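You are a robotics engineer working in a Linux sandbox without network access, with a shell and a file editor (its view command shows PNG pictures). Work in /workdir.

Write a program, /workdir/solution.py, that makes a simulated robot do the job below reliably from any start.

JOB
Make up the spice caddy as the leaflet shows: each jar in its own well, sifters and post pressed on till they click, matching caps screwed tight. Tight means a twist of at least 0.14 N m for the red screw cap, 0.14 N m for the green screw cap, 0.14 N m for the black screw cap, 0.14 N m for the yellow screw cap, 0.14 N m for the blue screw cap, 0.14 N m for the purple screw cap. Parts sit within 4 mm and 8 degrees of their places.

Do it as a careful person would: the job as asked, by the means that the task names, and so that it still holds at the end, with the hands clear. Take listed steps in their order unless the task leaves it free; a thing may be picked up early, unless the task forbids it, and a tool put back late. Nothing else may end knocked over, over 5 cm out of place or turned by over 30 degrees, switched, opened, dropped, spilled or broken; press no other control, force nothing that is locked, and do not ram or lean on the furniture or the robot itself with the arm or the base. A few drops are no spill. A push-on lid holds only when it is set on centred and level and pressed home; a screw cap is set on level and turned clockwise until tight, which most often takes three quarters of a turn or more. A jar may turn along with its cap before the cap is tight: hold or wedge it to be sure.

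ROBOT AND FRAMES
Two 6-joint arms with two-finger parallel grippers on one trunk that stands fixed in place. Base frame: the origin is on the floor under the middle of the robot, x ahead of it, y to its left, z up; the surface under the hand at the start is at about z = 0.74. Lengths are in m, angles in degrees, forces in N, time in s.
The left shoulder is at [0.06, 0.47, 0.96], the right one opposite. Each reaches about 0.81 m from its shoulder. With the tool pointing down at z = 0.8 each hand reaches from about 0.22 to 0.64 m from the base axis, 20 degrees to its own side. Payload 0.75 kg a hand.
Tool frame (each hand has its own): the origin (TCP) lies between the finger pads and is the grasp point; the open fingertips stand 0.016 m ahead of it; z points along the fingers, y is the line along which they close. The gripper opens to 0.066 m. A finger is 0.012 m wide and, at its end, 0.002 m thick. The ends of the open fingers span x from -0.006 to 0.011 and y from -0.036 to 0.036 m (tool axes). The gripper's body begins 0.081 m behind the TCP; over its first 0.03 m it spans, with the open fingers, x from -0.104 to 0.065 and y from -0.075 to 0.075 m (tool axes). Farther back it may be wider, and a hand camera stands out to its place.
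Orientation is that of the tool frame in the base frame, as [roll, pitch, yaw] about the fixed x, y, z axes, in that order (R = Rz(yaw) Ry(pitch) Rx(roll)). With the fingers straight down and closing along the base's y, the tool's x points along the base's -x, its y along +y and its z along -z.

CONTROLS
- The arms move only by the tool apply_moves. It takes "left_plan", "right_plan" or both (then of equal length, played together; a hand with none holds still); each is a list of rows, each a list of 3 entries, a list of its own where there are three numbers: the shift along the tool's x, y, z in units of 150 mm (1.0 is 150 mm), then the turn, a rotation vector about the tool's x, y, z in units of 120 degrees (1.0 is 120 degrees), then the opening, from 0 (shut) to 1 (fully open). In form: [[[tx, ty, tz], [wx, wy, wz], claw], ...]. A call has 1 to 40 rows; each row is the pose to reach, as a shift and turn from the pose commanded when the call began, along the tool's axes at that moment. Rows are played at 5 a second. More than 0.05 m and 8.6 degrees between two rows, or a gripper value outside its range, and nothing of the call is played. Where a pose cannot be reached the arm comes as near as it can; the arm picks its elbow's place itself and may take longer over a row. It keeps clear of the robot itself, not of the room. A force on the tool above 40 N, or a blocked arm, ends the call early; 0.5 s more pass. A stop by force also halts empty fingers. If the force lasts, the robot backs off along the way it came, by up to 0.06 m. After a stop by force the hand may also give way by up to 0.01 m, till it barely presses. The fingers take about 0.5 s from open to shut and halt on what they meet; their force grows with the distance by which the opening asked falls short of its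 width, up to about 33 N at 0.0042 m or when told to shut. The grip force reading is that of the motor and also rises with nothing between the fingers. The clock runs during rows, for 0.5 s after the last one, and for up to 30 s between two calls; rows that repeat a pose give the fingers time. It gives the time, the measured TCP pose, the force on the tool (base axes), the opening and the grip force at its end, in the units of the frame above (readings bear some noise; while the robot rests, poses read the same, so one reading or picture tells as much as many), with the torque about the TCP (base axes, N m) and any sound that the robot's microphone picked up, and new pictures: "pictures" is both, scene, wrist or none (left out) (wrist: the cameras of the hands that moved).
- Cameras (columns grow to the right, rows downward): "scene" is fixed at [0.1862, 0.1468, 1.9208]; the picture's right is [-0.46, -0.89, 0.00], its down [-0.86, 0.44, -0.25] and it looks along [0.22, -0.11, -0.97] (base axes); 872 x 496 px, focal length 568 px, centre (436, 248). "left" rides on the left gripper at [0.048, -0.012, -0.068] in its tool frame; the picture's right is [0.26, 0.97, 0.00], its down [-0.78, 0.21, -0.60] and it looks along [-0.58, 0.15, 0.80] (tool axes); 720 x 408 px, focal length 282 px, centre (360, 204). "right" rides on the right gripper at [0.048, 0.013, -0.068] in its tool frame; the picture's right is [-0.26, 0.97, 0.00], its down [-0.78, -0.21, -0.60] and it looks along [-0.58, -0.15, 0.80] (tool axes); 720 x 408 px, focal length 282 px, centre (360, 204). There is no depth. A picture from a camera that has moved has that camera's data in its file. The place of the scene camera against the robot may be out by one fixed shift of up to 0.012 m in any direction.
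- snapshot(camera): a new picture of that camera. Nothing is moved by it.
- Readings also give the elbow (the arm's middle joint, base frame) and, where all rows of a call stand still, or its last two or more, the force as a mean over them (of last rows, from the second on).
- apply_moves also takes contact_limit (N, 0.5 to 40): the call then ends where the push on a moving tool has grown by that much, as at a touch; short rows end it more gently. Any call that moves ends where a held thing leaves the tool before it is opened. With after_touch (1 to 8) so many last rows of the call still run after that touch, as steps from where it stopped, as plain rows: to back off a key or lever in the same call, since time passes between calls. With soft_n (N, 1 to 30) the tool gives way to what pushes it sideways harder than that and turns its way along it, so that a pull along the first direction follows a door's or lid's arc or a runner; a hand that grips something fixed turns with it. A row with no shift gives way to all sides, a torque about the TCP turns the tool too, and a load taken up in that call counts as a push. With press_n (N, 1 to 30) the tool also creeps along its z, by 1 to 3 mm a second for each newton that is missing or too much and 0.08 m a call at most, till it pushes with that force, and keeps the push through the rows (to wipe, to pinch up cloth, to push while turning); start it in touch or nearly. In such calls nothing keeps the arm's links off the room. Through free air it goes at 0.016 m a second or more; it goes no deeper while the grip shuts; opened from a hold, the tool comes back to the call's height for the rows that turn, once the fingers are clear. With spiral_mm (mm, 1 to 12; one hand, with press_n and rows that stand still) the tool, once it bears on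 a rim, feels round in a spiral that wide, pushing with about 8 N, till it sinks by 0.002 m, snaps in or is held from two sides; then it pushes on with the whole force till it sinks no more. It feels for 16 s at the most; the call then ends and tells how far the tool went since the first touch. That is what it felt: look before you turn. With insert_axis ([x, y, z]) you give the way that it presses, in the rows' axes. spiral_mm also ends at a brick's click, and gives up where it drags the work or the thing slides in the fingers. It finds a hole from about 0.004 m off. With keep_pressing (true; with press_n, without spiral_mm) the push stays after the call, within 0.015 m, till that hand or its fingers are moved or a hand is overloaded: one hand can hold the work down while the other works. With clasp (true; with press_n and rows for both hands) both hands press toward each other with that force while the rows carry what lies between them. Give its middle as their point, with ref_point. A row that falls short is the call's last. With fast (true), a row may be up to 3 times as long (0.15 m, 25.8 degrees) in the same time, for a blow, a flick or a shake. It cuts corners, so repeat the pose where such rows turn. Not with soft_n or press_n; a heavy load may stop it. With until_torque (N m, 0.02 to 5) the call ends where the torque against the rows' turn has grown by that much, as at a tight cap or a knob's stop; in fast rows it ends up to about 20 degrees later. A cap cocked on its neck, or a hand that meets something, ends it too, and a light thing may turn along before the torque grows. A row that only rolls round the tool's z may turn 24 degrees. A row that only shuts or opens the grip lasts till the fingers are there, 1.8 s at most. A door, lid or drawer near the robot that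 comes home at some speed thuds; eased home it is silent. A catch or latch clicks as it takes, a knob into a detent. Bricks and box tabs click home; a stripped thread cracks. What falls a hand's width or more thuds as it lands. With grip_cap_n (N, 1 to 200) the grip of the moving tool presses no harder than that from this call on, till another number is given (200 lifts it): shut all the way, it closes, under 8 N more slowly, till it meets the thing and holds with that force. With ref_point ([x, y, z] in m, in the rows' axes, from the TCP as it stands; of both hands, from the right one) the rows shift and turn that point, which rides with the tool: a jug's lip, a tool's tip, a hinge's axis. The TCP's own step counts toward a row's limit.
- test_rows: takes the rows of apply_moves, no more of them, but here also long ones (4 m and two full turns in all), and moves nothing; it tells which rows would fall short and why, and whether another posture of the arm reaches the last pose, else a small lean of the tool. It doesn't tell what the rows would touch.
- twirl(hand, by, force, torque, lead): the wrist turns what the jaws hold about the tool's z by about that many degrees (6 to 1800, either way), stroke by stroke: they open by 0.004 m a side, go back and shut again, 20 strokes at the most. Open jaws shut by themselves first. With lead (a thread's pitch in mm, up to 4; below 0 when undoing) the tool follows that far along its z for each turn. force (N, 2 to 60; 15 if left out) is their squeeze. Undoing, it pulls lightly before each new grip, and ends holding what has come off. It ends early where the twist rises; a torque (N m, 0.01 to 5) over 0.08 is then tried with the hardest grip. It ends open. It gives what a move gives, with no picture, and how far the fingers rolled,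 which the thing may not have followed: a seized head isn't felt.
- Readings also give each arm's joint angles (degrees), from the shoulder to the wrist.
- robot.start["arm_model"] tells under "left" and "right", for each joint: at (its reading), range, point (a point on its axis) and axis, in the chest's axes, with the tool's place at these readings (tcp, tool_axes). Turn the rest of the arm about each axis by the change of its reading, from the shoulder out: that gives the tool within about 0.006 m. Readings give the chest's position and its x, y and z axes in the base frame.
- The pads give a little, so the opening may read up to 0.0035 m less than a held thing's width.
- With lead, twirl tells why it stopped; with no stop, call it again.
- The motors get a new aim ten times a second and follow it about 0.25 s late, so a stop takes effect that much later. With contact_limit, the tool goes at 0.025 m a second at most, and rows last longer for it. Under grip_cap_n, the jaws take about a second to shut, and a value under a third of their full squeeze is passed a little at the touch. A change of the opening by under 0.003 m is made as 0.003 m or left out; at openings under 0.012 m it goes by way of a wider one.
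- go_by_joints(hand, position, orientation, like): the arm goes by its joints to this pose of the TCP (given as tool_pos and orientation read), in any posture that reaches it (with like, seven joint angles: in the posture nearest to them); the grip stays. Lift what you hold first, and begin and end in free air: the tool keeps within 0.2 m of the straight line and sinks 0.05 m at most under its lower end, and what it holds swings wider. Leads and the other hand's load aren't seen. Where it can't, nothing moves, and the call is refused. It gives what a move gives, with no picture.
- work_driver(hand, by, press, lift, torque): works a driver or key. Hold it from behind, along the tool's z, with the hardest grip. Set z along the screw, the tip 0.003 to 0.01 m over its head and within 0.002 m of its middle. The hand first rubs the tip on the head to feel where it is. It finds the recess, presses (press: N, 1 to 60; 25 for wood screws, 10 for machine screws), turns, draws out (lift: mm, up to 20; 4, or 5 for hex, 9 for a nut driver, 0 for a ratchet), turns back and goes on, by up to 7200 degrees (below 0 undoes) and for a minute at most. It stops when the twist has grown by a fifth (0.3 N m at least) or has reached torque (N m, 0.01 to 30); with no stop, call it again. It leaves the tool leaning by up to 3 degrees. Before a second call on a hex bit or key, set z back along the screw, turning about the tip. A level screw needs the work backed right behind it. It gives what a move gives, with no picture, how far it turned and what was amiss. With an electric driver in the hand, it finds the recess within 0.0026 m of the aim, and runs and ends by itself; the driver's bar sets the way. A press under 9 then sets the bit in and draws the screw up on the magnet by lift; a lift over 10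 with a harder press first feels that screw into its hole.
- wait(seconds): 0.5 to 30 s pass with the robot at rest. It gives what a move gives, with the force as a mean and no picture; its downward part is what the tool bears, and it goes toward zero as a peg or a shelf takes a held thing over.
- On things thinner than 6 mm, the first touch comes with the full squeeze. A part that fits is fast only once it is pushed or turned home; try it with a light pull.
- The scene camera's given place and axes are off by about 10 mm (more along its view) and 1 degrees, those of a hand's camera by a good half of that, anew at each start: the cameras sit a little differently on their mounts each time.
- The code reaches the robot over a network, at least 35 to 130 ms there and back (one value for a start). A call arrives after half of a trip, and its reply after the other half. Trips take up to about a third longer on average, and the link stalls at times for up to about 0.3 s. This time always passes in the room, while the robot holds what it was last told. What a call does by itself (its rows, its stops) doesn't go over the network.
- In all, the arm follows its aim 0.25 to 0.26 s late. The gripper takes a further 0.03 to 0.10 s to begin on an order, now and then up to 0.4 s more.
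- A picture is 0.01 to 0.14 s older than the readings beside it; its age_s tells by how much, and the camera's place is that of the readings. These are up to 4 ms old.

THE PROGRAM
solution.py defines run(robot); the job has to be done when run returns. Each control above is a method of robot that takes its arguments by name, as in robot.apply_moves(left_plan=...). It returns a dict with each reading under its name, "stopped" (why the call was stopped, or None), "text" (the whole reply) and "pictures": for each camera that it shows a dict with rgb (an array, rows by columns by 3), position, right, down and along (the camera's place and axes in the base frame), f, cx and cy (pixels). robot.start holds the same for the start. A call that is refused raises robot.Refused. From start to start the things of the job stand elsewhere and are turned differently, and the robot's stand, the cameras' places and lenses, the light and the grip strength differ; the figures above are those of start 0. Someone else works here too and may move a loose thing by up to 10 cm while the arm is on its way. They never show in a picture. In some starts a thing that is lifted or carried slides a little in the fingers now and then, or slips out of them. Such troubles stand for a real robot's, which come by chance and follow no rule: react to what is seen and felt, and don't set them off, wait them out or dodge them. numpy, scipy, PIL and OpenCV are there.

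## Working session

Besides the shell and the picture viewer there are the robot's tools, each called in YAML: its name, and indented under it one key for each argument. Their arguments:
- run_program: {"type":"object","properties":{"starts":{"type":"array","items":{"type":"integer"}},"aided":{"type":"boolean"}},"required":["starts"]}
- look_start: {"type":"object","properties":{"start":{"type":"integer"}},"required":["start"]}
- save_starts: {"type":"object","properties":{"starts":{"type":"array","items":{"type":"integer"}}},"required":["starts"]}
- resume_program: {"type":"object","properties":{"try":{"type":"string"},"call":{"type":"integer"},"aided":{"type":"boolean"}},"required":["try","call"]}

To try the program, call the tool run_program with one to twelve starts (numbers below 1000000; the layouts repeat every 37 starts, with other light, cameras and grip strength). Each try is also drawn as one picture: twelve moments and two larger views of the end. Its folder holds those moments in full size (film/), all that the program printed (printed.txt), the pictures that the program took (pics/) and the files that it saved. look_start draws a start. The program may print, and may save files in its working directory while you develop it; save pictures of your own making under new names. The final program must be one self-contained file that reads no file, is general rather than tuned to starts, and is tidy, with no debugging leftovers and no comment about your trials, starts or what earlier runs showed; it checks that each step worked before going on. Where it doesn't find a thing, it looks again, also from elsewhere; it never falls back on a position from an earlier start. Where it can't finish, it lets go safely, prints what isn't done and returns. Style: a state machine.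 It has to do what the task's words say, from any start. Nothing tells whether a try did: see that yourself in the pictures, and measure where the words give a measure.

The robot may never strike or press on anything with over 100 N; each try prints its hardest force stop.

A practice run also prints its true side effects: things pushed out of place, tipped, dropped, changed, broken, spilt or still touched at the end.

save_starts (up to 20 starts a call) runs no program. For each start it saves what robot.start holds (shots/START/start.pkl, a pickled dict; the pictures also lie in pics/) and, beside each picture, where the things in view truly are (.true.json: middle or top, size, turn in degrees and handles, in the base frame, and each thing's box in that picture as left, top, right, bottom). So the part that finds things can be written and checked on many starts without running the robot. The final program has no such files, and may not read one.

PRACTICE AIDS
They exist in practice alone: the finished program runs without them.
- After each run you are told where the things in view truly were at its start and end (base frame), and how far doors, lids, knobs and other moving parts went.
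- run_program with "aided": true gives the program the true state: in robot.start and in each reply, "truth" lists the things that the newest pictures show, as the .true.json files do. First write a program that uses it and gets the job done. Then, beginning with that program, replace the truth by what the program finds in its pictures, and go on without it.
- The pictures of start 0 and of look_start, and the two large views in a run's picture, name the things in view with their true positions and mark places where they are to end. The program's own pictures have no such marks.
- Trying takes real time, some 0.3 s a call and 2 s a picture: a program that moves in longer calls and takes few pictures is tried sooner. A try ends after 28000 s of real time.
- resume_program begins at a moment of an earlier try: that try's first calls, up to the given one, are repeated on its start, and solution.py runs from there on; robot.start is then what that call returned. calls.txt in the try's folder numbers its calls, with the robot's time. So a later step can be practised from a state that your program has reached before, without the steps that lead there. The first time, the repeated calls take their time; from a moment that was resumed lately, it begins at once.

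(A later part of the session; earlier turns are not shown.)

View /workdir/v/q.png

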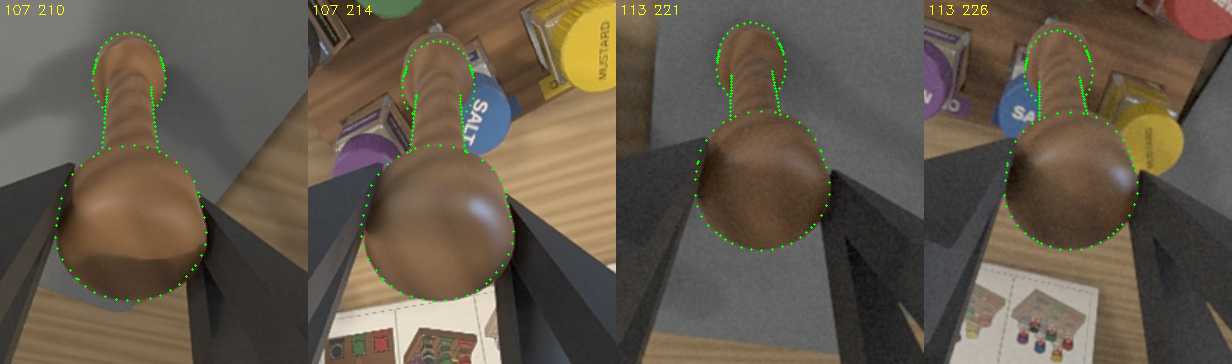

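```bash
cd /workdir && wc -l src/*.py
```

```text
   159 src/a_head.py
   188 src/b_print.py
   393 src/c_fit.py
   213 src/d_find.py
   219 src/e_arm.py
   429 src/f_plan.py
   228 src/g_scout.py
   422 src/h_job.py
  2251 total
```

```bash
cd /workdir && cat src/h_job.py
```

```text
# ---------------------------------------------------------------- the job

PRESS_FORCES = (9, 15, 20, 25, 30)
THREAD_PITCH, STROKE, TIGHT_TWIST = 0.003, rad(160), 0.38
MOST_STEPS = 1000


class Job:
    """The state machine: each state is a method that returns the next one."""

    def __init__(self, robot):
        self.arms = [Arm(robot, "right"), Arm(robot, "left")]
        self.arm = self.fitter = self.arms[1]
        self.room = Room(self.fitter)
        self.scout = Scout(self.room, self.arms)
        self.part, self.grasp, self.seat, self.goal, self.avoid = self.room.caddy, 0, None, None, ()
        self.mapped = False

    # ---- taking stock

    def survey(self):
        """Calibrates both arms and finds everything on the table."""
        scout = self.scout
        for arm in self.arms:
            scout.calibrate_on_caddy(arm)
            scout.scan_side(arm, 10)
        scout.find_prints()
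        scout.map_room()
        scout.find_prints()
        scout.find_post()
        self.mapped = True
        return self.choose

    def search(self):
        """Looks for a missing part, first where it was last, then all over the table."""
        scout, part = self.scout, self.part
        if part.last_seen is not None:
            self.arm = min(self.arms, key=lambda arm: norm(arm.shoulder - part.last_seen))
            for radius in (0.06, 0.14):
                around = np.linspace(-radius, radius, 5)
                scout.scan(self.arm, grid(around, around, (TABLE + 0.04,)) + part.last_seen * (1, 1, 0), 4)
                scout.find_prints()
                scout.find_post()
                if part.pose is not None:
                    return self.choose
        for self.arm in self.arms:
            scout.scan_side(self.arm, 7)
        scout.find_prints()
        scout.find_post()
        if part.pose is None:
            part.failures += 2
            raise Trouble(f"the {part} is nowhere to be seen")
        return self.choose

    def choose(self):
        """Takes up the next part in the leaflet's order."""
        room, missing = self.room, self.scout.missing()
        if room.caddy.given_up:
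            return self.finish
        if not self.mapped:
            return self.survey
        if missing:
            self.part = missing[0]
            return self.search
        self.scout.views, self.scout.sightings = [], []
        due = [p for p in room.loose if not p.done and not p.given_up and (room.base_of(p).done or room.base_of(p) is room.caddy)]
        if not due:
            return self.finish
        if well_reach(room.caddy.pose) > WELL_REACH and not any(p.done for p in room.loose[3:]):
            return self.make_room
        self.part = min(due, key=lambda p: (p.step, p.failures // 2 + p.moves // 4, -p.moves, tilt_of(p.pose) > 45))
        self.seat, self.avoid = room.seat_of(self.part), ()
        return self.check if self.misfit()[0] < 0.006 else self.plan

    def make_room(self):
        """Clears the caddy's way, then has it slid within the fitting hand's reach."""
        self.part, self.seat, self.avoid = self.room.caddy, caddy_berth(self.room), ()
        if self.seat is None:
            raise Trouble("there is no room for the caddy within reach")
        blockers = [p for p in in_the_way(self.room, self.seat) if p.failures < 2]
        D("berth", self.seat[:2, 3].round(3), *blockers)  #D
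        if blockers:
            self.part = min(blockers, key=lambda p: (p.failures, tilt_of(p.pose) > 45))
            self.seat, self.avoid = None, between(self.room.caddy.pose, self.seat, 4)
        return self.plan

    # ---- fetching a part

    def plan(self):
        """Settles the arm and the grasp; if the part is hemmed in, a neighbour is moved instead."""
        room, part = self.room, self.part
        neighbours = sorted((p for p in room.loose if p.pose is not None and not p.done and p is not part),
                            key=lambda p: norm(p.centre - part.centre))
        aside = [*self.avoid, shift(*part.centre[:2], TABLE)]
        for mover, seat, avoid in [(part, self.seat, self.avoid)] + [(p, None, aside) for p in neighbours[:2]]:
            mover.last_seen = mover.centre
            plan = norm(mover.centre - part.centre) < 0.15 and plan_move(room, self.arms, mover, seat, avoid)
            if plan:
                part.failures += mover is not part
                self.part, self.avoid, (self.arm, self.grasp, self.seat) = mover, avoid, plan
                return self.approach
        raise Trouble(f"there is no way to take the {part}")

    def approach(self):
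        """Looks at the part again from just before it."""
        arm, part, grasps, views = self.arm, self.part, grasps_of(self.part.kind), []
        grasp, back = grasps.poses[self.grasp], shift(z=-BACK_OFF[part.kind])
        stops = arm.joints_for(part.pose @ grasp @ back @ frame(origin=[(.05, 0, -.015), (.035, 0, -.01), (.025, 0, 0), (-.03, 0, -.01), TCP]))
        handy = (joint_room(stops) > 0) & (self.room.clearance(arm, stops, WIDEST) > 0.015)
        for joints in [*stops[:-1][handy[:-1]][:1], stops[-1]]:
            self.scout.travel(arm, joints)
            views.append(arm.view())
        fit = self.scout.update(part, views)
        if not fit or not fit.evidence[-1].telling:
            self.scout.examine(arm, part, views[-1:])
            self.scout.travel(arm, arm.joints_for(part.pose @ grasp @ back))
        if norm(part.centre - part.last_seen) > 0.012:
            part.moves += 1
            return self.choose
        arm.open_to(grasps.openings[self.grasp])
        return self.take

    def take(self):
        arm, part, grasps = self.arm, self.part, grasps_of(self.part.kind)
        self.grip(part.pose @ grasps.poses[self.grasp], grasps.widths[self.grasp])
        if part.kind == "caddy":
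            return self.slide
        arm.held, arm.in_hand, arm.sounds = part, inv(grasps.squared[self.grasp]), ""
        self.goal, part.pose = part.pose, None
        arm.glide(shift(z=0.025) @ arm.pose, 0.012)
        return self.deliver

    def slide(self):
        arm, caddy = self.arm, self.part
        hold, bias = inv(caddy.pose) @ arm.pose, arm.bias
        try:
            for _ in range(2):
                arm.glide(self.seat @ hold, 0.01)
        finally:
            arm.bias = bias
            self.room.move_caddy(on_table(arm.pose @ inv(hold)))
        self.let_go()
        self.scout.examine(arm, caddy)
        caddy.moves += 1
        caddy.failures += caddy.moves > 2
        return self.choose

    def deliver(self):
        """Decides, from how the part really sits in the hand, whether it goes to its seat or is put down."""
        arm, part = self.arm, self.part
        self.scout.check_hold(arm)
        hold = inv(arm.in_hand)[None], np.array([arm.width]), np.zeros(1)
        if self.seat is not None and not part.given_up:
            goal = best_place(self.room, arm, part, hold, self.room.seat_of(part))[2]
            if goal is not None:
                self.goal = goal
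                return self.insert
        goal = best_place(self.room, arm, part, hold, None, self.avoid)[2]
        self.goal = self.goal if goal is None else goal
        return self.put_down

    def put_down(self):
        arm, part = self.arm, self.part
        self.hover(0.025)
        if self.lower(-0.0005, tolerance=0.004) > 0.012:
            raise Trouble(f"something is under the {part}")
        part.moves += 1
        self.let_go()
        part.pose = self.room.settled(part.kind, part.pose)
        if not self.scout.update(part, [arm.view()]):
            self.scout.examine(arm, part)
        return self.choose

    # ---- fitting it

    def insert(self):
        """Measures the seat afresh and lowers the part onto it."""
        arm, part, room = self.arm, self.part, self.room
        sink, on_seat = SINK[part.kind], inv(room.seat_of(part)) @ self.goal
        self.scout.examine(arm, room.base_of(part), near=self.above_goal(HOVER[part.kind]))
        self.goal = room.seat_of(part) @ on_seat
        self.hover(HOVER[part.kind])
        if part.kind == "post":
            self.lower(HOVER["post"] - 0.022, tolerance=0.002, depth=0.005)
        for aside in ((0, 0), (0, 0), (.0025, 0), (-.0025, 0), (0, .0025), (0, -.0025)):
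            self.goal = shift(*aside) @ room.seat_of(part) @ on_seat
            self.lower(sink + 0.002, tolerance=0.0011, depth=0.002)
            high = self.lower(sink - 0.005, tolerance=0.0018, longest=0.004)
            if high < sink - 0.0025 and not arm.clicked:
                high = self.lower(-0.001, tolerance=0.004, longest=0.008)
            if high < (sink - 0.006 if part.kind == "post" else 0.005) or arm.clicked:
                return self.press_home if part.kind in ("sifter", "post") else self.release
            arm.glide(shift(z=sink + 0.012) @ self.goal @ inv(arm.in_hand), 0.012)
            self.scout.check_hold(arm)
        arm.glide(arm.tool_at(self.above_goal(HOVER[part.kind])), 0.012)
        raise Trouble(f"the {part} does not go in")

    def press_home(self):
        self.press_till_click(self.arm.in_hand[:3, 3], PRESS_FORCES[:-1])
        return self.release

    def release(self):
        self.let_go()
        self.part.home = self.arm.clicked
        return self.check

    def check(self):
        """Looks at how the part sits, and at what is left to do about it."""
        part = self.part
        if part.home and part.kind in ("sifter", "post"):
            part.pose, part.done = self.room.seat_of(part), True
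            return self.choose
        if part.kind == "post":
            return self.tamp
        self.scout.examine(self.arm, part, spread=LOOSE / 3)
        aside, high, tilt = self.misfit()
        D(" check", part, "aside %.1f high %.1f tilt %.1f" % (aside * 1e3, high * 1e3, tilt), part.home)  #D
        if aside > 0.004 or tilt > 6 or high > (0.006 if part.kind == "sifter" else 0.003):
            part.failures += 1
            return self.plan if not part.given_up else self.choose
        part.done = part.kind == "jar"
        return {"jar": self.choose, "sifter": self.tamp, "cap": self.reach_cap}[part.kind]

    def tamp(self):
        """Presses on the part's top with the shut fingertips."""
        arm, part = self.fitter, self.part
        self.arm, top = arm, carry(part.pose, UP * HEIGHTS[part.kind])
        goal = self.from_above(top, 0.0) @ shift(*-FINGERTIP)
        self.scout.travel(arm, arm.joints_for(arm.within_reach(shift(z=0.02) @ goal)))
        arm.open_to(0)
        arm.sounds = ""
        felt = arm.creep(shift(z=-0.008) @ goal, -UP, FINGERTIP, longest=0.008) > 0.002
        if felt:
            self.press_till_click(FINGERTIP, PRESS_FORCES)
        part.home = arm.clicked
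        arm.glide(shift(z=0.03) @ goal)
        arm.open_to(WIDEST)
        if part.home:
            return self.check
        if not felt:
            part.last_seen, part.pose = part.centre, None
        raise Trouble(f"the {part} did not click")

    def reach_cap(self):
        """Brings the open hand over the cap on its jar."""
        self.arm = arm = self.fitter
        self.scout.travel(arm, arm.joints_for(arm.within_reach(shift(z=0.035) @ self.round_cap())))
        return self.screw

    def screw(self):
        """Turns the cap clockwise, stroke by stroke, till a fresh grip finds it tight."""
        arm, cap = self.arm, self.part
        for _ in range(8):
            arm.open_to(0.06)
            arm.roll_to(-STROKE, 20)
            if not self.scout.update(cap, [arm.view()]):
                raise Trouble(f"the {cap} is not to be seen on its jar")
            self.grip(self.round_cap(), 2 * CAP_RADIUS)
            arm.press(3)
            if cap.home and self.bears_twist():
                self.let_go()
                return self.check_cap
            cap.home = arm.roll_to(STROKE, until_torque=0.17) and self.bears_twist()
            turned = arm.read[5] + STROKE
            cap.pose = shift(z=-THREAD_PITCH * turned / rad(360)) @ cap.pose @ frame(turn(2, -turned))
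            arm.press(0)
        raise Trouble(f"the {cap} does not get tight")

    def check_cap(self):
        """A tight cap is level and has gone down its thread."""
        cap = self.part
        self.scout.examine(self.arm, cap, spread=LOOSE / 3)
        _, high, tilt = self.misfit()
        D(" screwed", cap, "aside %.1f high %.1f tilt %.1f" % (_ * 1e3, high * 1e3, tilt))  #D
        if high > -0.0015 or tilt > 6:
            raise Trouble(f"the {cap} is not down on its jar")
        cap.done = True
        return self.choose

    # ---- trouble and the end

    def setback(self, trouble):
        self.part.failures, self.part.trouble = self.part.failures + 1, str(trouble)
        self.arm.shunned.append(self.arm.read)
        return self.recover if self.part.failures < 2 * MOST_FAILURES else self.finish

    def recover(self):
        """Gets the hand clear after a step that failed, with the part if it is still held."""
        arm, part = self.arm, self.arm.held
        arm.ease_off()
        if part and arm.width < 0.008:
            part.last_seen, arm.held = arm.pose[:3, 3], None
        if not arm.held:
            self.let_go()
            return self.choose
        if arm.clicked:
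            return self.release
        arm.glide(shift(z=0.03) @ arm.pose, 0.012)
        if part.failures % 2 == 0:
            self.seat = None
        return self.deliver if part.failures % 3 else self.abandon

    def abandon(self):
        """Lowers the held part over a free spot till it touches, however it hangs, and lets go."""
        arm, part = self.arm, self.arm.held
        places, costs = standing_places(self.room, arm, part, [self.room.caddy.pose])
        goal = self.from_above(places[costs.argmin(), :3, 3] + UP * 0.02, arm.read[5])
        self.scout.travel(arm, arm.joints_for(arm.within_reach(shift(z=HEIGHTS[part.kind]) @ goal)))
        arm.creep(arm.within_reach(goal), -UP, tolerance=0.01, longest=0.01)
        self.let_go()
        part.last_seen, part.pose = part.centre, None
        return self.choose

    def finish(self):
        """Takes both hands out of the way and tells what is not done."""
        for arm in self.arms * 2:
            try:
                self.scout.park(arm)
            except (Trouble, arm.robot.Refused) as trouble:
                print(f"The {arm.side} arm is not parked: {trouble}")
        for part in self.room.loose:
            if not part.done:
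                print(f"Not done: the {part} ({part.trouble or self.room.caddy.trouble or 'an earlier step is open'})")
        return None

    # ---- motions and measures that the states share

    def above_goal(self, height):
        """The posture that holds the part this high over where it is to go."""
        return self.arm.joints_for(self.arm.within_reach(shift(z=height) @ self.goal @ inv(self.arm.in_hand)))

    def hover(self, height):
        """Holds the part over where it is to go, once it has stopped shifting in the fingers."""
        for _ in range(3):
            before = self.arm.in_hand
            self.scout.travel(self.arm, self.above_goal(height))
            self.scout.check_hold(self.arm)
            if norm((self.arm.in_hand - before)[:3, 3]) < 0.003:
                break

    def lower(self, height, **care):
        """Lowers the held part to this height over where it is to go; gives the height it got to."""
        arm = self.arm
        return height + arm.creep(shift(z=height) @ self.goal @ inv(arm.in_hand), -UP, arm.in_hand[:3, 3], **care)

    def round_cap(self):
        """The tool pose that begins a stroke, with the fingertips clear of the jar's shoulders."""
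        return self.from_above(self.part.centre + UP * 0.007, -STROKE) @ shift(x=-0.001)

    def from_above(self, point, roll):
        """The tool pose that points straight down at a point, with the last joint at roll."""
        joints = self.arm.joints_for(self.arm.within_reach(frame(pointing(0), point)))
        return frame(self.arm.tool_at(np.r_[joints[:5], roll])[:3, :3], point)

    def misfit(self):
        """How far the part is beside and above its seat, and by how many degrees it leans."""
        offset = (self.part.pose - self.room.seat_of(self.part))[:3, 3]
        return norm(offset[:2]), offset[2], tilt_of(self.part.pose)

    def grip(self, goal, width):
        """Brings the open fingers to the goal and shuts them on something of this width."""
        arm = self.arm
        short = arm.creep(goal, goal[:3, 2], tolerance=0.0013)
        if short > 0.004:
            raise Trouble(f"the fingers did not get round the {self.part}")
        if short > 0.001:
            arm.press(0)
        if short < -0.003:
            arm.creep(goal, -goal[:3, 2], tolerance=0.0013, depth=0.002)
        arm.open_to(0)
        D(" grip", arm.width)  #D
        if not -0.004 < arm.width - width < 0.0015:
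            raise Trouble(f"the fingers did not close on the {self.part}")

    def let_go(self):
        """Takes the push off, opens a little, backs off and opens wide."""
        arm, room = self.arm, self.room
        arm.press(0)
        if arm.held:
            arm.held.pose, arm.held = arm.pose @ arm.in_hand, None
        arm.open_to(arm.width + 0.012)
        if room.clearance(arm, arm.read[None], WIDEST)[0] < 0.02:
            ways = unit(UP * np.array([[0], [1], [9]]) - arm.pose[:3, 2]) * BACK_OFF[self.part.kind]
            ends = [arm.within_reach(shift(*way) @ arm.pose) for way in ways]
            clear = [room.clearance(arm, arm.joints_for(between(arm.pose, end, 5)[1:]), arm.width, [self.part]).min()
                     for end in ends]
            arm.glide(ends[np.argmax(np.minimum(clear, 0.012) - (0, 0.003, 0.005))], 0.015)
        arm.open_to(WIDEST)

    def press_till_click(self, point, forces):
        """Presses ever harder, unless the part gives way without a click."""
        arm, lowest = self.arm, self.arm.pose[2, 3] - SINK[self.part.kind]
        for force in forces:
            if not arm.clicked and arm.pose[2, 3] > lowest:
                arm.press(force, point)
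                D("  press", force, arm.force, arm.pose[2, 3].round(4), arm.sounds)  #D

    def bears_twist(self):
        """Turns on by small steps; gives whether the cap then holds against the full twist."""
        arm = self.arm
        for _ in range(14):
            arm.roll_to(min(arm.aim[5] + rad(1.3), JOINT_HIGH[5]))
            D("  twist", deg(arm.read[5]).round(1), deg(arm.aim - arm.read)[5].round(1), arm.twist, arm.width)  #D
            if arm.twist >= TIGHT_TWIST:
                return True
        return False


def run(robot):
    job = Job(robot)
    state = job.choose
    for step in itertools.count():
        if step > MOST_STEPS and state == job.choose:
            state = job.finish
        try:
            D("STATE", state.__name__, job.part, job.arm.side)  #D
            state = state()
        except (Trouble, robot.Refused) as trouble:
            D("TROUBLE", job.part, trouble)  #D
            state = job.setback(trouble)
        if state is None:
            return
```

```bash
cd /workdir && cat src/g_scout.py src/e_arm.py
```

```text
# ---------------------------------------------------------------- looking around

def glances(points):
    """Points to be seen, each from four sides: the points and the directions to see them from."""
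    sides = unit(turn(2, np.arange(4) * np.pi / 2 + np.pi / 4)[:, :, 0] + UP * 0.9)
    return np.repeat(points, 4, 0), np.tile(sides, (len(points), 1))


def features_of(part):
    """The points that tell a part's pose, and the directions to see them from."""
    if part.kind == "jar":
        faces = spun(part.pose, 4)
        points = np.r_[grid((-.016, 0, .016), (-LABEL_OUT,), (LABEL_HEIGHT,)), grid((-.014, .014), (.01,), (JAR_TOP,))]
        return carry(faces, points).reshape(-1, 3), np.repeat(unit(1.1 * UP - faces[:, :3, 1]), len(points), 0)
    if part.kind == "caddy":
        points, sides = glances(np.array([(part.pose @ layout)[:3, 2] for _, layout in prints_of("caddy", "")]))
    else:
        points, sides = glances(carry(part.pose, hull_of(part.kind)[::5]))
    return points, unit(sides + 0.7 * UP)


def sight_of(view, cameras, points, sides, free):
    """How well cameras like the view's, at these poses, would show each point from its side."""
    pixels = np.int32(np.clip(view.project(inv(cameras), points), 0, np.array(free.shape[::-1]) - 1))
    rays = cameras[:, None, :3, 3] - points
    distance = norm(rays, axis=2)
    facing = np.maximum(0, (rays * sides).sum(2) / distance)
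    return free[pixels[..., 1], pixels[..., 0]] * facing ** 4 * np.minimum(1, 0.18 / distance) ** 3


def vantages(room, arm, targets, seen, lowest, near, haste):
    """Postures from which the arm's camera adds most to what the seen views show of the targets."""
    (points, sides), chance, count, load = targets, room.chance, 2500, load_of(arm)
    shown = sum((sight_of(v, v.camera[None], points, sides, v.free)[0] for v in seen), np.zeros(len(points)))
    wanted, free = np.exp(-3 * (shown - shown.min())), cv2.erode(arm.last_view.free, np.ones((21, 21)))
    picked = chance.choice(len(points), count, p=wanted / wanted.sum())
    eyes = points[picked] + unit(sides[picked] + chance.normal(0, 0.35, (count, 3))) * chance.uniform(0.14, 0.3, (count, 1))
    rotations = pointing(*chance.uniform((-np.pi, 0, -np.pi), (np.pi, rad(40), np.pi), (count, 3)).T)
    poses = frame(rotations, eyes - rotations @ arm.mount[:3, 3])
    poses[:, 2, 3] = np.maximum(poses[:, 2, 3], lowest)
    joints = arm.joints_for(poses)
    joints = joints[(joint_room(joints) > rad(6)) & (abs(joints[:, 3]) < rad(70))][:500]
    gains = sight_of(arm.last_view, arm.tool_at(joints) @ arm.mount, points, sides, free) @ wanted
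    joints = joints[np.argsort(-gains / (1 + haste * abs(joints - near).max(1)))][:150]
    return joints[room.clearance(arm, joints, WIDEST, load=load) > 0.025][:4]


def borne_out(fit):
    """Whether the views show the part where the fit has it."""
    if fit.kind == "caddy":
        return fit.prints > (1.4 if fit.moved < 0.005 else 2.4)
    prints = fit.prints / fit.prints_due if fit.prints_due else 0.5
    return (fit.edges + 2.3) / (fit.edges_due + 5) + 0.35 * prints > 0.69


class Scout:
    """Moves the arms about the room and keeps what is known of it up to date."""

    def __init__(self, room, arms):
        self.room, self.arms, self.at_work = room, arms, set(arms)
        self.views, self.sightings = [], []

    def unseen(self):
        return [p for p in self.room.loose if p.pose is None and all(arm.held is not p for arm in self.arms)]

    def missing(self):
        return [p for p in self.unseen() if not p.given_up]

    def lowest(self):
        """How low a hand may cross the table."""
        return max([0.0] + [TABLE + PAD + min(HEIGHTS[p.kind] + 0.05, 0.175) for p in self.unseen()])

    def park(self, arm):
        if arm in self.at_work:
            rest = frame(pointing(0), arm.shoulder * (1, 0.93, 1) + (0.24, 0, 0.07))
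            self.follow_route(arm, arm.joints_for(rest))
            self.at_work.remove(arm)

    def follow_route(self, arm, joints):
        path = route(self.room, arm, joints, self.lowest())
        if path is None:
            raise Trouble("there is no clear way")
        arm.follow(path)
        arm.resync()

    def travel(self, arm, joints):
        """Takes an arm to a posture, the other one being out of its way."""
        for other in self.arms:
            if other is not arm:
                self.park(other)
        self.at_work.add(arm)
        self.follow_route(arm, joints)

    def look(self, arm, targets, seen, near=None, haste=0.15):
        """A new view that adds to the seen ones."""
        for joints in vantages(self.room, arm, targets, seen, self.lowest(), arm.read if near is None else near, haste):
            if route(self.room, arm, joints, self.lowest()) is not None:
                self.travel(arm, joints)
                break
        view = arm.view()
        if arm.held:
            view.mask(load_of(arm))
        return view

    def calibrate_on_caddy(self, arm):
        """Views the caddy from all round, to learn where it is and what the arm's readings are out by."""
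        caddy, seen, count = self.room.caddy, [], 0
        while count < 8:
            if len(seen) > 20:
                raise Trouble("the caddy is not to be seen")
            targets = features_of(caddy) if caddy.pose is not None else glances(grid((.42, .58), (-.1, .05, .2), (TABLE,)))
            seen.append(self.look(arm, targets, seen, haste=0.0))
            fit = find_caddy(seen[-1])
            if fit:
                count += 1
                self.sightings.append((0, fit.evidence[0]))
                guess = caddy.pose if caddy.pose is not None else on_table(fit.pose)
                caddy.pose, = calibrate(self.arms, [guess], self.sightings)
            D("cal", arm.side, fit and round(fit.prints, 1), deg(arm.read).round(), deg(arm.errors[:6]).round(1))  #D
        self.views += seen
        for view in self.views:
            view.place()

    def scan(self, arm, spots, count):
        """Adds views of those spots of the table that are open to view."""
        room = self.room
        covered = np.min([distance_to(p.kind, carry(inv(p.pose), spots)) for p in (room.caddy, room.leaflet)], 0) < 0
        for _ in range(count):
            self.views.append(self.look(arm, glances(spots[~covered]), self.views))

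    def scan_side(self, arm, count):
        across = np.arange(0.05, 0.69, 0.06) if arm.side == "left" else np.arange(0.05, -0.56, -0.06)
        self.scan(arm, grid(np.arange(0.27, 0.76, 0.06), across, (TABLE + 0.03,)), count)

    def find_prints(self):
        for part in self.missing():
            others = [p for p in self.room.things() if p.kind != "leaflet"]
            fit = part.kind != "post" and find_by_print(self.views, part.kind, part.name, others)
            if fit:
                part.pose = self.room.settled(part.kind, fit.pose)
                D("found", part, fit)  #D

    def find_post(self):
        room, post = self.room, self.room.part("post", "")
        fit = post in self.missing() and find_post(self.views, room.things(), (room.front, room.wall))
        if fit:
            post.pose = room.settled("post", fit.pose)
            D("found", post, fit)  #D

    def map_room(self):
        """Calibrates on all the parts found so far, then makes out the table, the pads and the leaflet."""
        room, sightings = self.room, []
        parts = [p for p in room.things() if prints_of(p.kind, p.name)]
        fits = [Fit(self.views, p.kind, p.name, p.pose, spread=FLAT if p is room.caddy else LOOSE) for p in parts]
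        for index, fit in enumerate(fits):
            sightings += [(index, e.of_prints()) for e in fit.evidence if e.prints > 0.3]
        for part, pose in zip(parts, calibrate(self.arms, [fit.pose for fit in fits], sightings)):
            part.pose = pose
        for view in self.views:
            view.place()
        room.front, room.wall = edges = find_table_edges(self.views, parts)
        colours = table_map(self.views, PAD, parts, edges)
        room.pads, leaflet = [Part("pad", pose=pose) for pose in find_pads(colours)], find_leaflet(colours)
        if leaflet is not None:
            room.leaflet.pose = leaflet
        for part in parts[1:]:
            part.pose = room.settled(part.kind, part.pose)
        D("room", np.round(edges, 3), len(room.pads), leaflet is not None and leaflet[:2, 3].round(3), room)  #D

    def update(self, part, views, spread=RESTING):
        """Refines a part's pose if the views show it about where it was; gives the fit, else None."""
        prior = levelled(part.pose) if part.kind in ("sifter", "cap") and tilt_of(part.pose) < 8 else part.pose
        fit = best_fit(views, part, [prior], 9, spread)
        if not borne_out(fit):
            fit = best_fit(views, part, spun(prior, 36 if part.kind == "cap" else 1), 20, spread)
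        if part.kind == "caddy" and not borne_out(fit):
            afresh = find_caddy(views[-1])
            fit = best_fit(views, part, [on_table(afresh.pose)], 9, spread) if afresh else fit
        D(" update", part, fit, "moved", ((fit.pose - part.pose)[:3, 3] * 1e3).round(1))  #D
        if not borne_out(fit):
            return None
        if part.kind == "caddy":
            self.room.move_caddy(fit.pose)
        part.pose = fit.pose
        return fit

    def measure(self, arm, part, views, near, spread):
        """Adds views till the part is measured from two sides; gives whether it is there at all."""
        for _ in range(4):
            views.append(self.look(arm, features_of(part), views, near, haste=0.6))
            fit = len(views) > 1 and self.update(part, views, spread)
            if fit and fit.witnesses > 1 and (part.kind != "caddy" or fit.prints > 4):
                break
        return bool(fit)

    def examine(self, arm, part, views=(), near=None, spread=RESTING):
        """Measures a part afresh; one that is not there, nor has gone along with the caddy, goes missing."""
        room, near = self.room, arm.read if near is None else near
        if self.measure(arm, part, list(views), near, spread):
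            return
        if room.on_caddy(part):
            if not self.measure(arm, room.caddy, [], near, RESTING):
                raise Trouble("the caddy is not where it was")
            if part is room.caddy or self.measure(arm, part, [], near, spread):
                return
        if not part.done:
            part.last_seen, part.pose = part.centre, None
        raise Trouble(f"the {part} is not where it was")

    def check_hold(self, arm):
        """Measures how the held part sits in the fingers; gives the view, the part masked out."""
        view, part = arm.view(), arm.held
        axis = unit(arm.in_hand[:3, 2] * (1, 0, 1))
        axes = view.tool @ frame(turn(1, np.arctan2(axis[0], axis[2])))
        fit = best_fit([view], part, [view.tool @ arm.in_hand], 6, HELD, axes)
        if fit.outline < 0.7:
            spins = rad([-14, 0, 14] if part.kind == "cap" else [0])
            slips = [view.tool @ frame(turn(1, pitch), (x, 0, z)) @ arm.in_hand @ frame(turn(2, spin))
                     for pitch, x, z, spin in grid(rad([-24, -12, 0, 12, 24]), (-.006, 0, .006), (-.004, .004, .012), spins)]
            fit = max(fit, best_fit([view], part, slips, 6, HELD, axes), key=lambda f: f.support)
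        D(" hold", part, fit, "slid", (to_twist(inv(view.tool) @ fit.pose @ inv(arm.in_hand)) * np.repeat([57.3, 1e3], 3)).round(1), arm.width)  #D
        if not borne_out(fit):
            raise Trouble(f"the {part} is not to be seen in the hand")
        arm.in_hand = inv(view.tool) @ fit.pose
        view.mask(load_of(arm))
        return view


# ---------------------------------------------------------------- arms

# What an arm's readings may be out by: its joints, its camera's mount and its base.
ERROR_SPREAD = np.array([.016, .008, .008, .05, .025, .035, .007, .007, .007, .004, .004, .006,
                         .004, .007, 1e-5, .004, .003, .002])
PLAY, SAG = rad([0.5, 1.45, 0.8, 0.15, 0, 0.5]) / 2, rad([0, -0.35, 0, 0, 0, 0])
STIFFNESS = np.array([2, 4.7, 3.5, 1.6, 1.6, 0.5]) / rad(1)
WIDEST = 0.066
TCP, FINGERTIP = np.zeros(3), np.array([0.003, 0, 0.016])


class Trouble(Exception):
    """A step did not work out; the job takes stock and tries again."""


def between(first, last, count):
    """Poses evenly spaced on the straight way from one to another, both included."""
    spin = to_rotvec(last[:3, :3] @ first[:3, :3].T)
    return np.array([frame(from_rotvec(spin * t) @ first[:3, :3], first[:3, 3] + (last - first)[:3, 3] * t)
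                     for t in np.linspace(0, 1, count)])


def resampled(points, lengths):
    """The polyline cut into equal pieces no longer than 1, given the lengths of its sections."""
    run = np.r_[0, np.cumsum(lengths + 1e-9)]
    at = np.linspace(0, run[-1], int(run[-1]) + 2)
    return np.transpose([np.interp(at, run, column) for column in np.transpose(points)])


def in_steps(path, step):
    return resampled(path, abs(np.diff(path, axis=0)).max(1) / step)


class Arm:
    """One arm, steered by its joint readings so as to make up for its play and softness."""

    def __init__(self, robot, side):
        self.robot, self.side, self.shoulder = robot, side, SHOULDERS[side]
        self.errors = np.zeros(len(ERROR_SPREAD))
        self.claw, self.held, self.in_hand, self.sounds = 1.0, None, None, ""
        self.shunned, self.way_back = [], None
        self.note(robot.start)
        self.aim, self.bias = self.read, SAG
        picture = robot.start["pictures"][side]
        u, _, v = np.linalg.svd(np.c_[picture["right"], picture["down"], picture["along"]])
        self.given_mount = inv(forward(side, self.read)) @ frame(u @ v, picture["position"])
        self.last_view = View(self, picture)

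    def note(self, reply):
        roll, pitch, yaw = rad(reply[self.side + "_orientation"])
        rotation = turn(2, yaw) @ turn(1, pitch) @ turn(0, roll)
        self.read = inverse(self.side, frame(rotation, reply[self.side + "_tool_pos"]))
        self.force, self.twist = np.array(reply[self.side + "_contact_force"]), reply[self.side + "_ft_torque"][2]
        self.width = reply[self.side + "_width"]
        self.sounds += str(reply.get("heard") or "")
        self.reply = reply  #D

    def base(self, errors):
        return shift(*self.shoulder) @ from_twist(errors[12:]) @ shift(*-self.shoulder)

    def camera_at(self, read, errors):
        return self.base(errors) @ forward(self.side, read + errors[:6]) @ self.given_mount @ from_twist(errors[6:12])

    def tool_at(self, read):
        return self.base(self.errors) @ forward(self.side, read + self.errors[:6])

    def joints_for(self, pose):
        return inverse(self.side, inv(self.base(self.errors)) @ pose) - self.errors[:6]

    def reaches(self, pose):
        return joint_room(self.joints_for(pose)) > 0

    def within_reach(self, pose):
        """The pose, drawn in level toward the shoulder if it is too far away."""
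        wrist = carry(pose, -UP * HAND) - self.shoulder
        excess = norm(wrist[:2]) - np.sqrt(max(0.596 ** 2 - wrist[2] ** 2, 0))
        return shift(*-unit(wrist[:2]) * max(excess, 0)) @ pose

    @property
    def mount(self):
        return self.given_mount @ from_twist(self.errors[6:12])

    @property
    def pose(self):
        return self.tool_at(self.read)

    @property
    def clicked(self):
        return "snap" in self.sounds or "click" in self.sounds

    @property
    def slack(self):
        return np.clip(self.aim - self.read - self.bias, -PLAY, PLAY)

    def jacobian(self, point):
        """How each joint turns the tool and moves a point that rides with it (base axes)."""
        here, moved = self.pose, self.tool_at(self.read + np.eye(6) * 1e-5)
        return 1e5 * np.transpose([np.r_[to_rotvec(m[:3, :3] @ here[:3, :3].T), carry(m - here, point)] for m in moved])

    def play(self, aims, **options):
        """Sends joint aims as rows. Any stop but the one asked for is trouble."""
        steps = inv(forward(self.side, self.aim)) @ forward(self.side, np.array(aims))
        twists = np.unwrap([to_twist(step) for step in steps], axis=0)
        rows = [[(t[3:] / 0.15).tolist(), (deg(t[:3]) / 120).tolist(), self.claw] for t in twists]
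        reply = self.robot.apply_moves(**{self.side + "_plan": rows}, **options)
        self.note(reply)
        first, self.aim = self.aim, self.read if reply["stopped"] else aims[-1]
        if reply["stopped"] and "torque" not in reply["stopped"]:
            path = in_steps(np.r_[[first], aims] - self.bias, rad(0.5))
            reached = norm(path - self.read, axis=1).argmin()
            self.way_back = path[max(0, reached - 12):reached + 1][::-1]
            raise Trouble(reply["stopped"])
        return reply

    def sweep(self, aims, step=0.04):
        """Goes through joint aims in rows of at most step (m)."""
        aims = in_steps(np.r_[[self.aim], aims], rad(1))
        poses = forward(self.side, aims)
        change = np.diff(poses, axis=0)
        rows = resampled(aims, np.maximum(norm(change[:, :3, 3], axis=1) / step,
                                          norm(change[:, :3, :3], axis=(1, 2)) / rad(8.2) / np.sqrt(2)))[1:]
        for part in np.array_split(rows, (len(rows) + 20) // 21):
            self.play(part)

    def learn(self, motion, gain):
        """Updates how far the aims must lie beyond the readings, given which way each joint ran."""
        miss = self.aim - self.read - self.bias
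        self.bias = self.bias + gain * (miss - np.where(motion != 0, motion * PLAY, np.clip(miss, -PLAY, PLAY)))

    def follow(self, path, step=0.04):
        path = in_steps(np.r_[[self.read], path], rad(0.5))
        slacks = [self.slack]
        for motion in np.diff(path, axis=0):
            slacks.append(np.clip(slacks[-1] + 2 * motion, -PLAY, PLAY))
        self.sweep((path + self.bias + slacks)[1:], step)
        if abs(self.read - path[-1]).max() > rad(7):
            D("short", deg(self.read - path[-1]).round(1), self.reply["text"][:300])  #D
            self.aim, self.bias = self.read, SAG
            raise Trouble("the arm fell short")
        motion = path[-1] - path[max(-len(path), -8)]
        self.learn(np.sign(motion) * (abs(motion) > rad(0.3)), 0.5)

    def resync(self):
        """In free air, a large bias means that the commanded pose is not where it is thought to be."""
        if abs(self.bias - SAG)[[0, 1, 2, 4]].max() > rad(2):
            D("resync", deg(self.bias).round(1))  #D
            self.aim, self.bias = self.aim - self.bias + SAG, SAG

    def glide(self, goal, step=0.025):
        path = self.joints_for(between(self.pose, self.within_reach(goal), 8)[1:])
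        self.follow(np.clip(path, JOINT_LOW - rad(3), JOINT_HIGH + rad(3)), step)

    def nudge(self, goal, point, way, push=0.0):
        """One small step, made with as few of the big joints as will do; gives how far it is meant to go."""
        before, slack, slopes = self.read, self.slack, self.jacobian(point)
        wanted, best = self.joints_for(goal) - before, (np.inf,)
        weighted = np.r_[slopes[:3] / rad(0.8), (np.eye(3) - 0.75 * np.outer(way, way)) @ slopes[3:] / 0.0003]
        for big in grid((0, 1), (0, 1), (0, 1)):
            motion = np.linalg.lstsq(weighted * np.r_[big, 1, 1, 1], weighted @ wanted, rcond=1e-4)[0]
            unrest = big @ np.where((motion * slack)[:3] < 0, 1.5, 0.3)
            best = min(best, (norm(weighted @ (motion - wanted)) ** 2 + unrest, motion), key=by_cost)
        motion = best[1]
        self.sweep([before + motion + self.bias + np.clip(slack + 12 * motion, -PLAY, PLAY)
                    + push * way @ slopes[3:] / STIFFNESS], 0.009)
        if not push:
            self.learn(np.sign(self.read - before) * (abs(self.read - before) > rad(0.15)), 0.3)
        return way @ slopes[3:] @ motion

    def creep(self, goal, way, point=TCP, tolerance=0.0015, longest=0.02, depth=0.001):
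        """Steps along way to the goal, keeping a point on the line; gives how far short it stalled."""
        def offsets():
            error = carry(goal - self.pose, point)
            return error @ way, norm(error - error @ way * way)

        push, (ahead, aside) = 0.0, offsets()
        trace = []  #D
        for count in range(16):
            in_line = aside < tolerance * max(1, count / 8)
            if (ahead < depth and in_line) or push > 6:
                break
            step = min(max(ahead * 0.6, 0.003), ahead, longest) if in_line else min((ahead - 0.001) / 2, longest)
            step = max(step, 0.0016) if in_line else max(step, min(0, ahead + 0.002))
            meant = self.nudge(shift(*way * (step - ahead)) @ goal, point, way, push)
            before, (ahead, aside) = ahead, offsets()
            stuck = meant > 0.0007 and before - ahead < meant / 4
            push = (push + (4 if self.force @ way < -7 else 1.5)) * stuck
            trace.append("%.1f/%.1f" % (ahead * 1e3, aside * 1e3))  #D
        D("  creep", *trace, self.force.round())  #D
        return ahead

    def press(self, force, point=TCP):
        """Bears straight down with about that force (N) from where the tool is."""
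        load = -force * self.jacobian(point)[5] / STIFFNESS
        self.sweep([self.read + self.bias + load + np.sign(load) * PLAY * (0, 1, 1, 0, 0, 0)], 0.01)

    def ease_off(self):
        """Stops pushing, and goes a little way back if something stopped the last move."""
        way_back, self.way_back, self.bias = self.way_back, None, SAG
        if way_back is None:
            self.press(0)
        else:
            self.follow(way_back, 0.012)

    def roll_to(self, angle, step=10, **options):
        """Turns the last joint alone, by step degrees a row; gives whether that was stopped."""
        ends = np.array([self.aim, np.r_[self.aim[:5], angle]])
        return bool(self.play(in_steps(ends, rad(step))[1:], **options)["stopped"])

    def open_to(self, width):
        claw, self.claw = self.claw, float(min(1, width / WIDEST))
        if claw != self.claw:
            self.play([self.aim])

    def view(self):
        picture = self.play([self.aim], pictures="wrist")["pictures"][self.side]
        self.last_view = View(self, picture)
        return self.last_view
```

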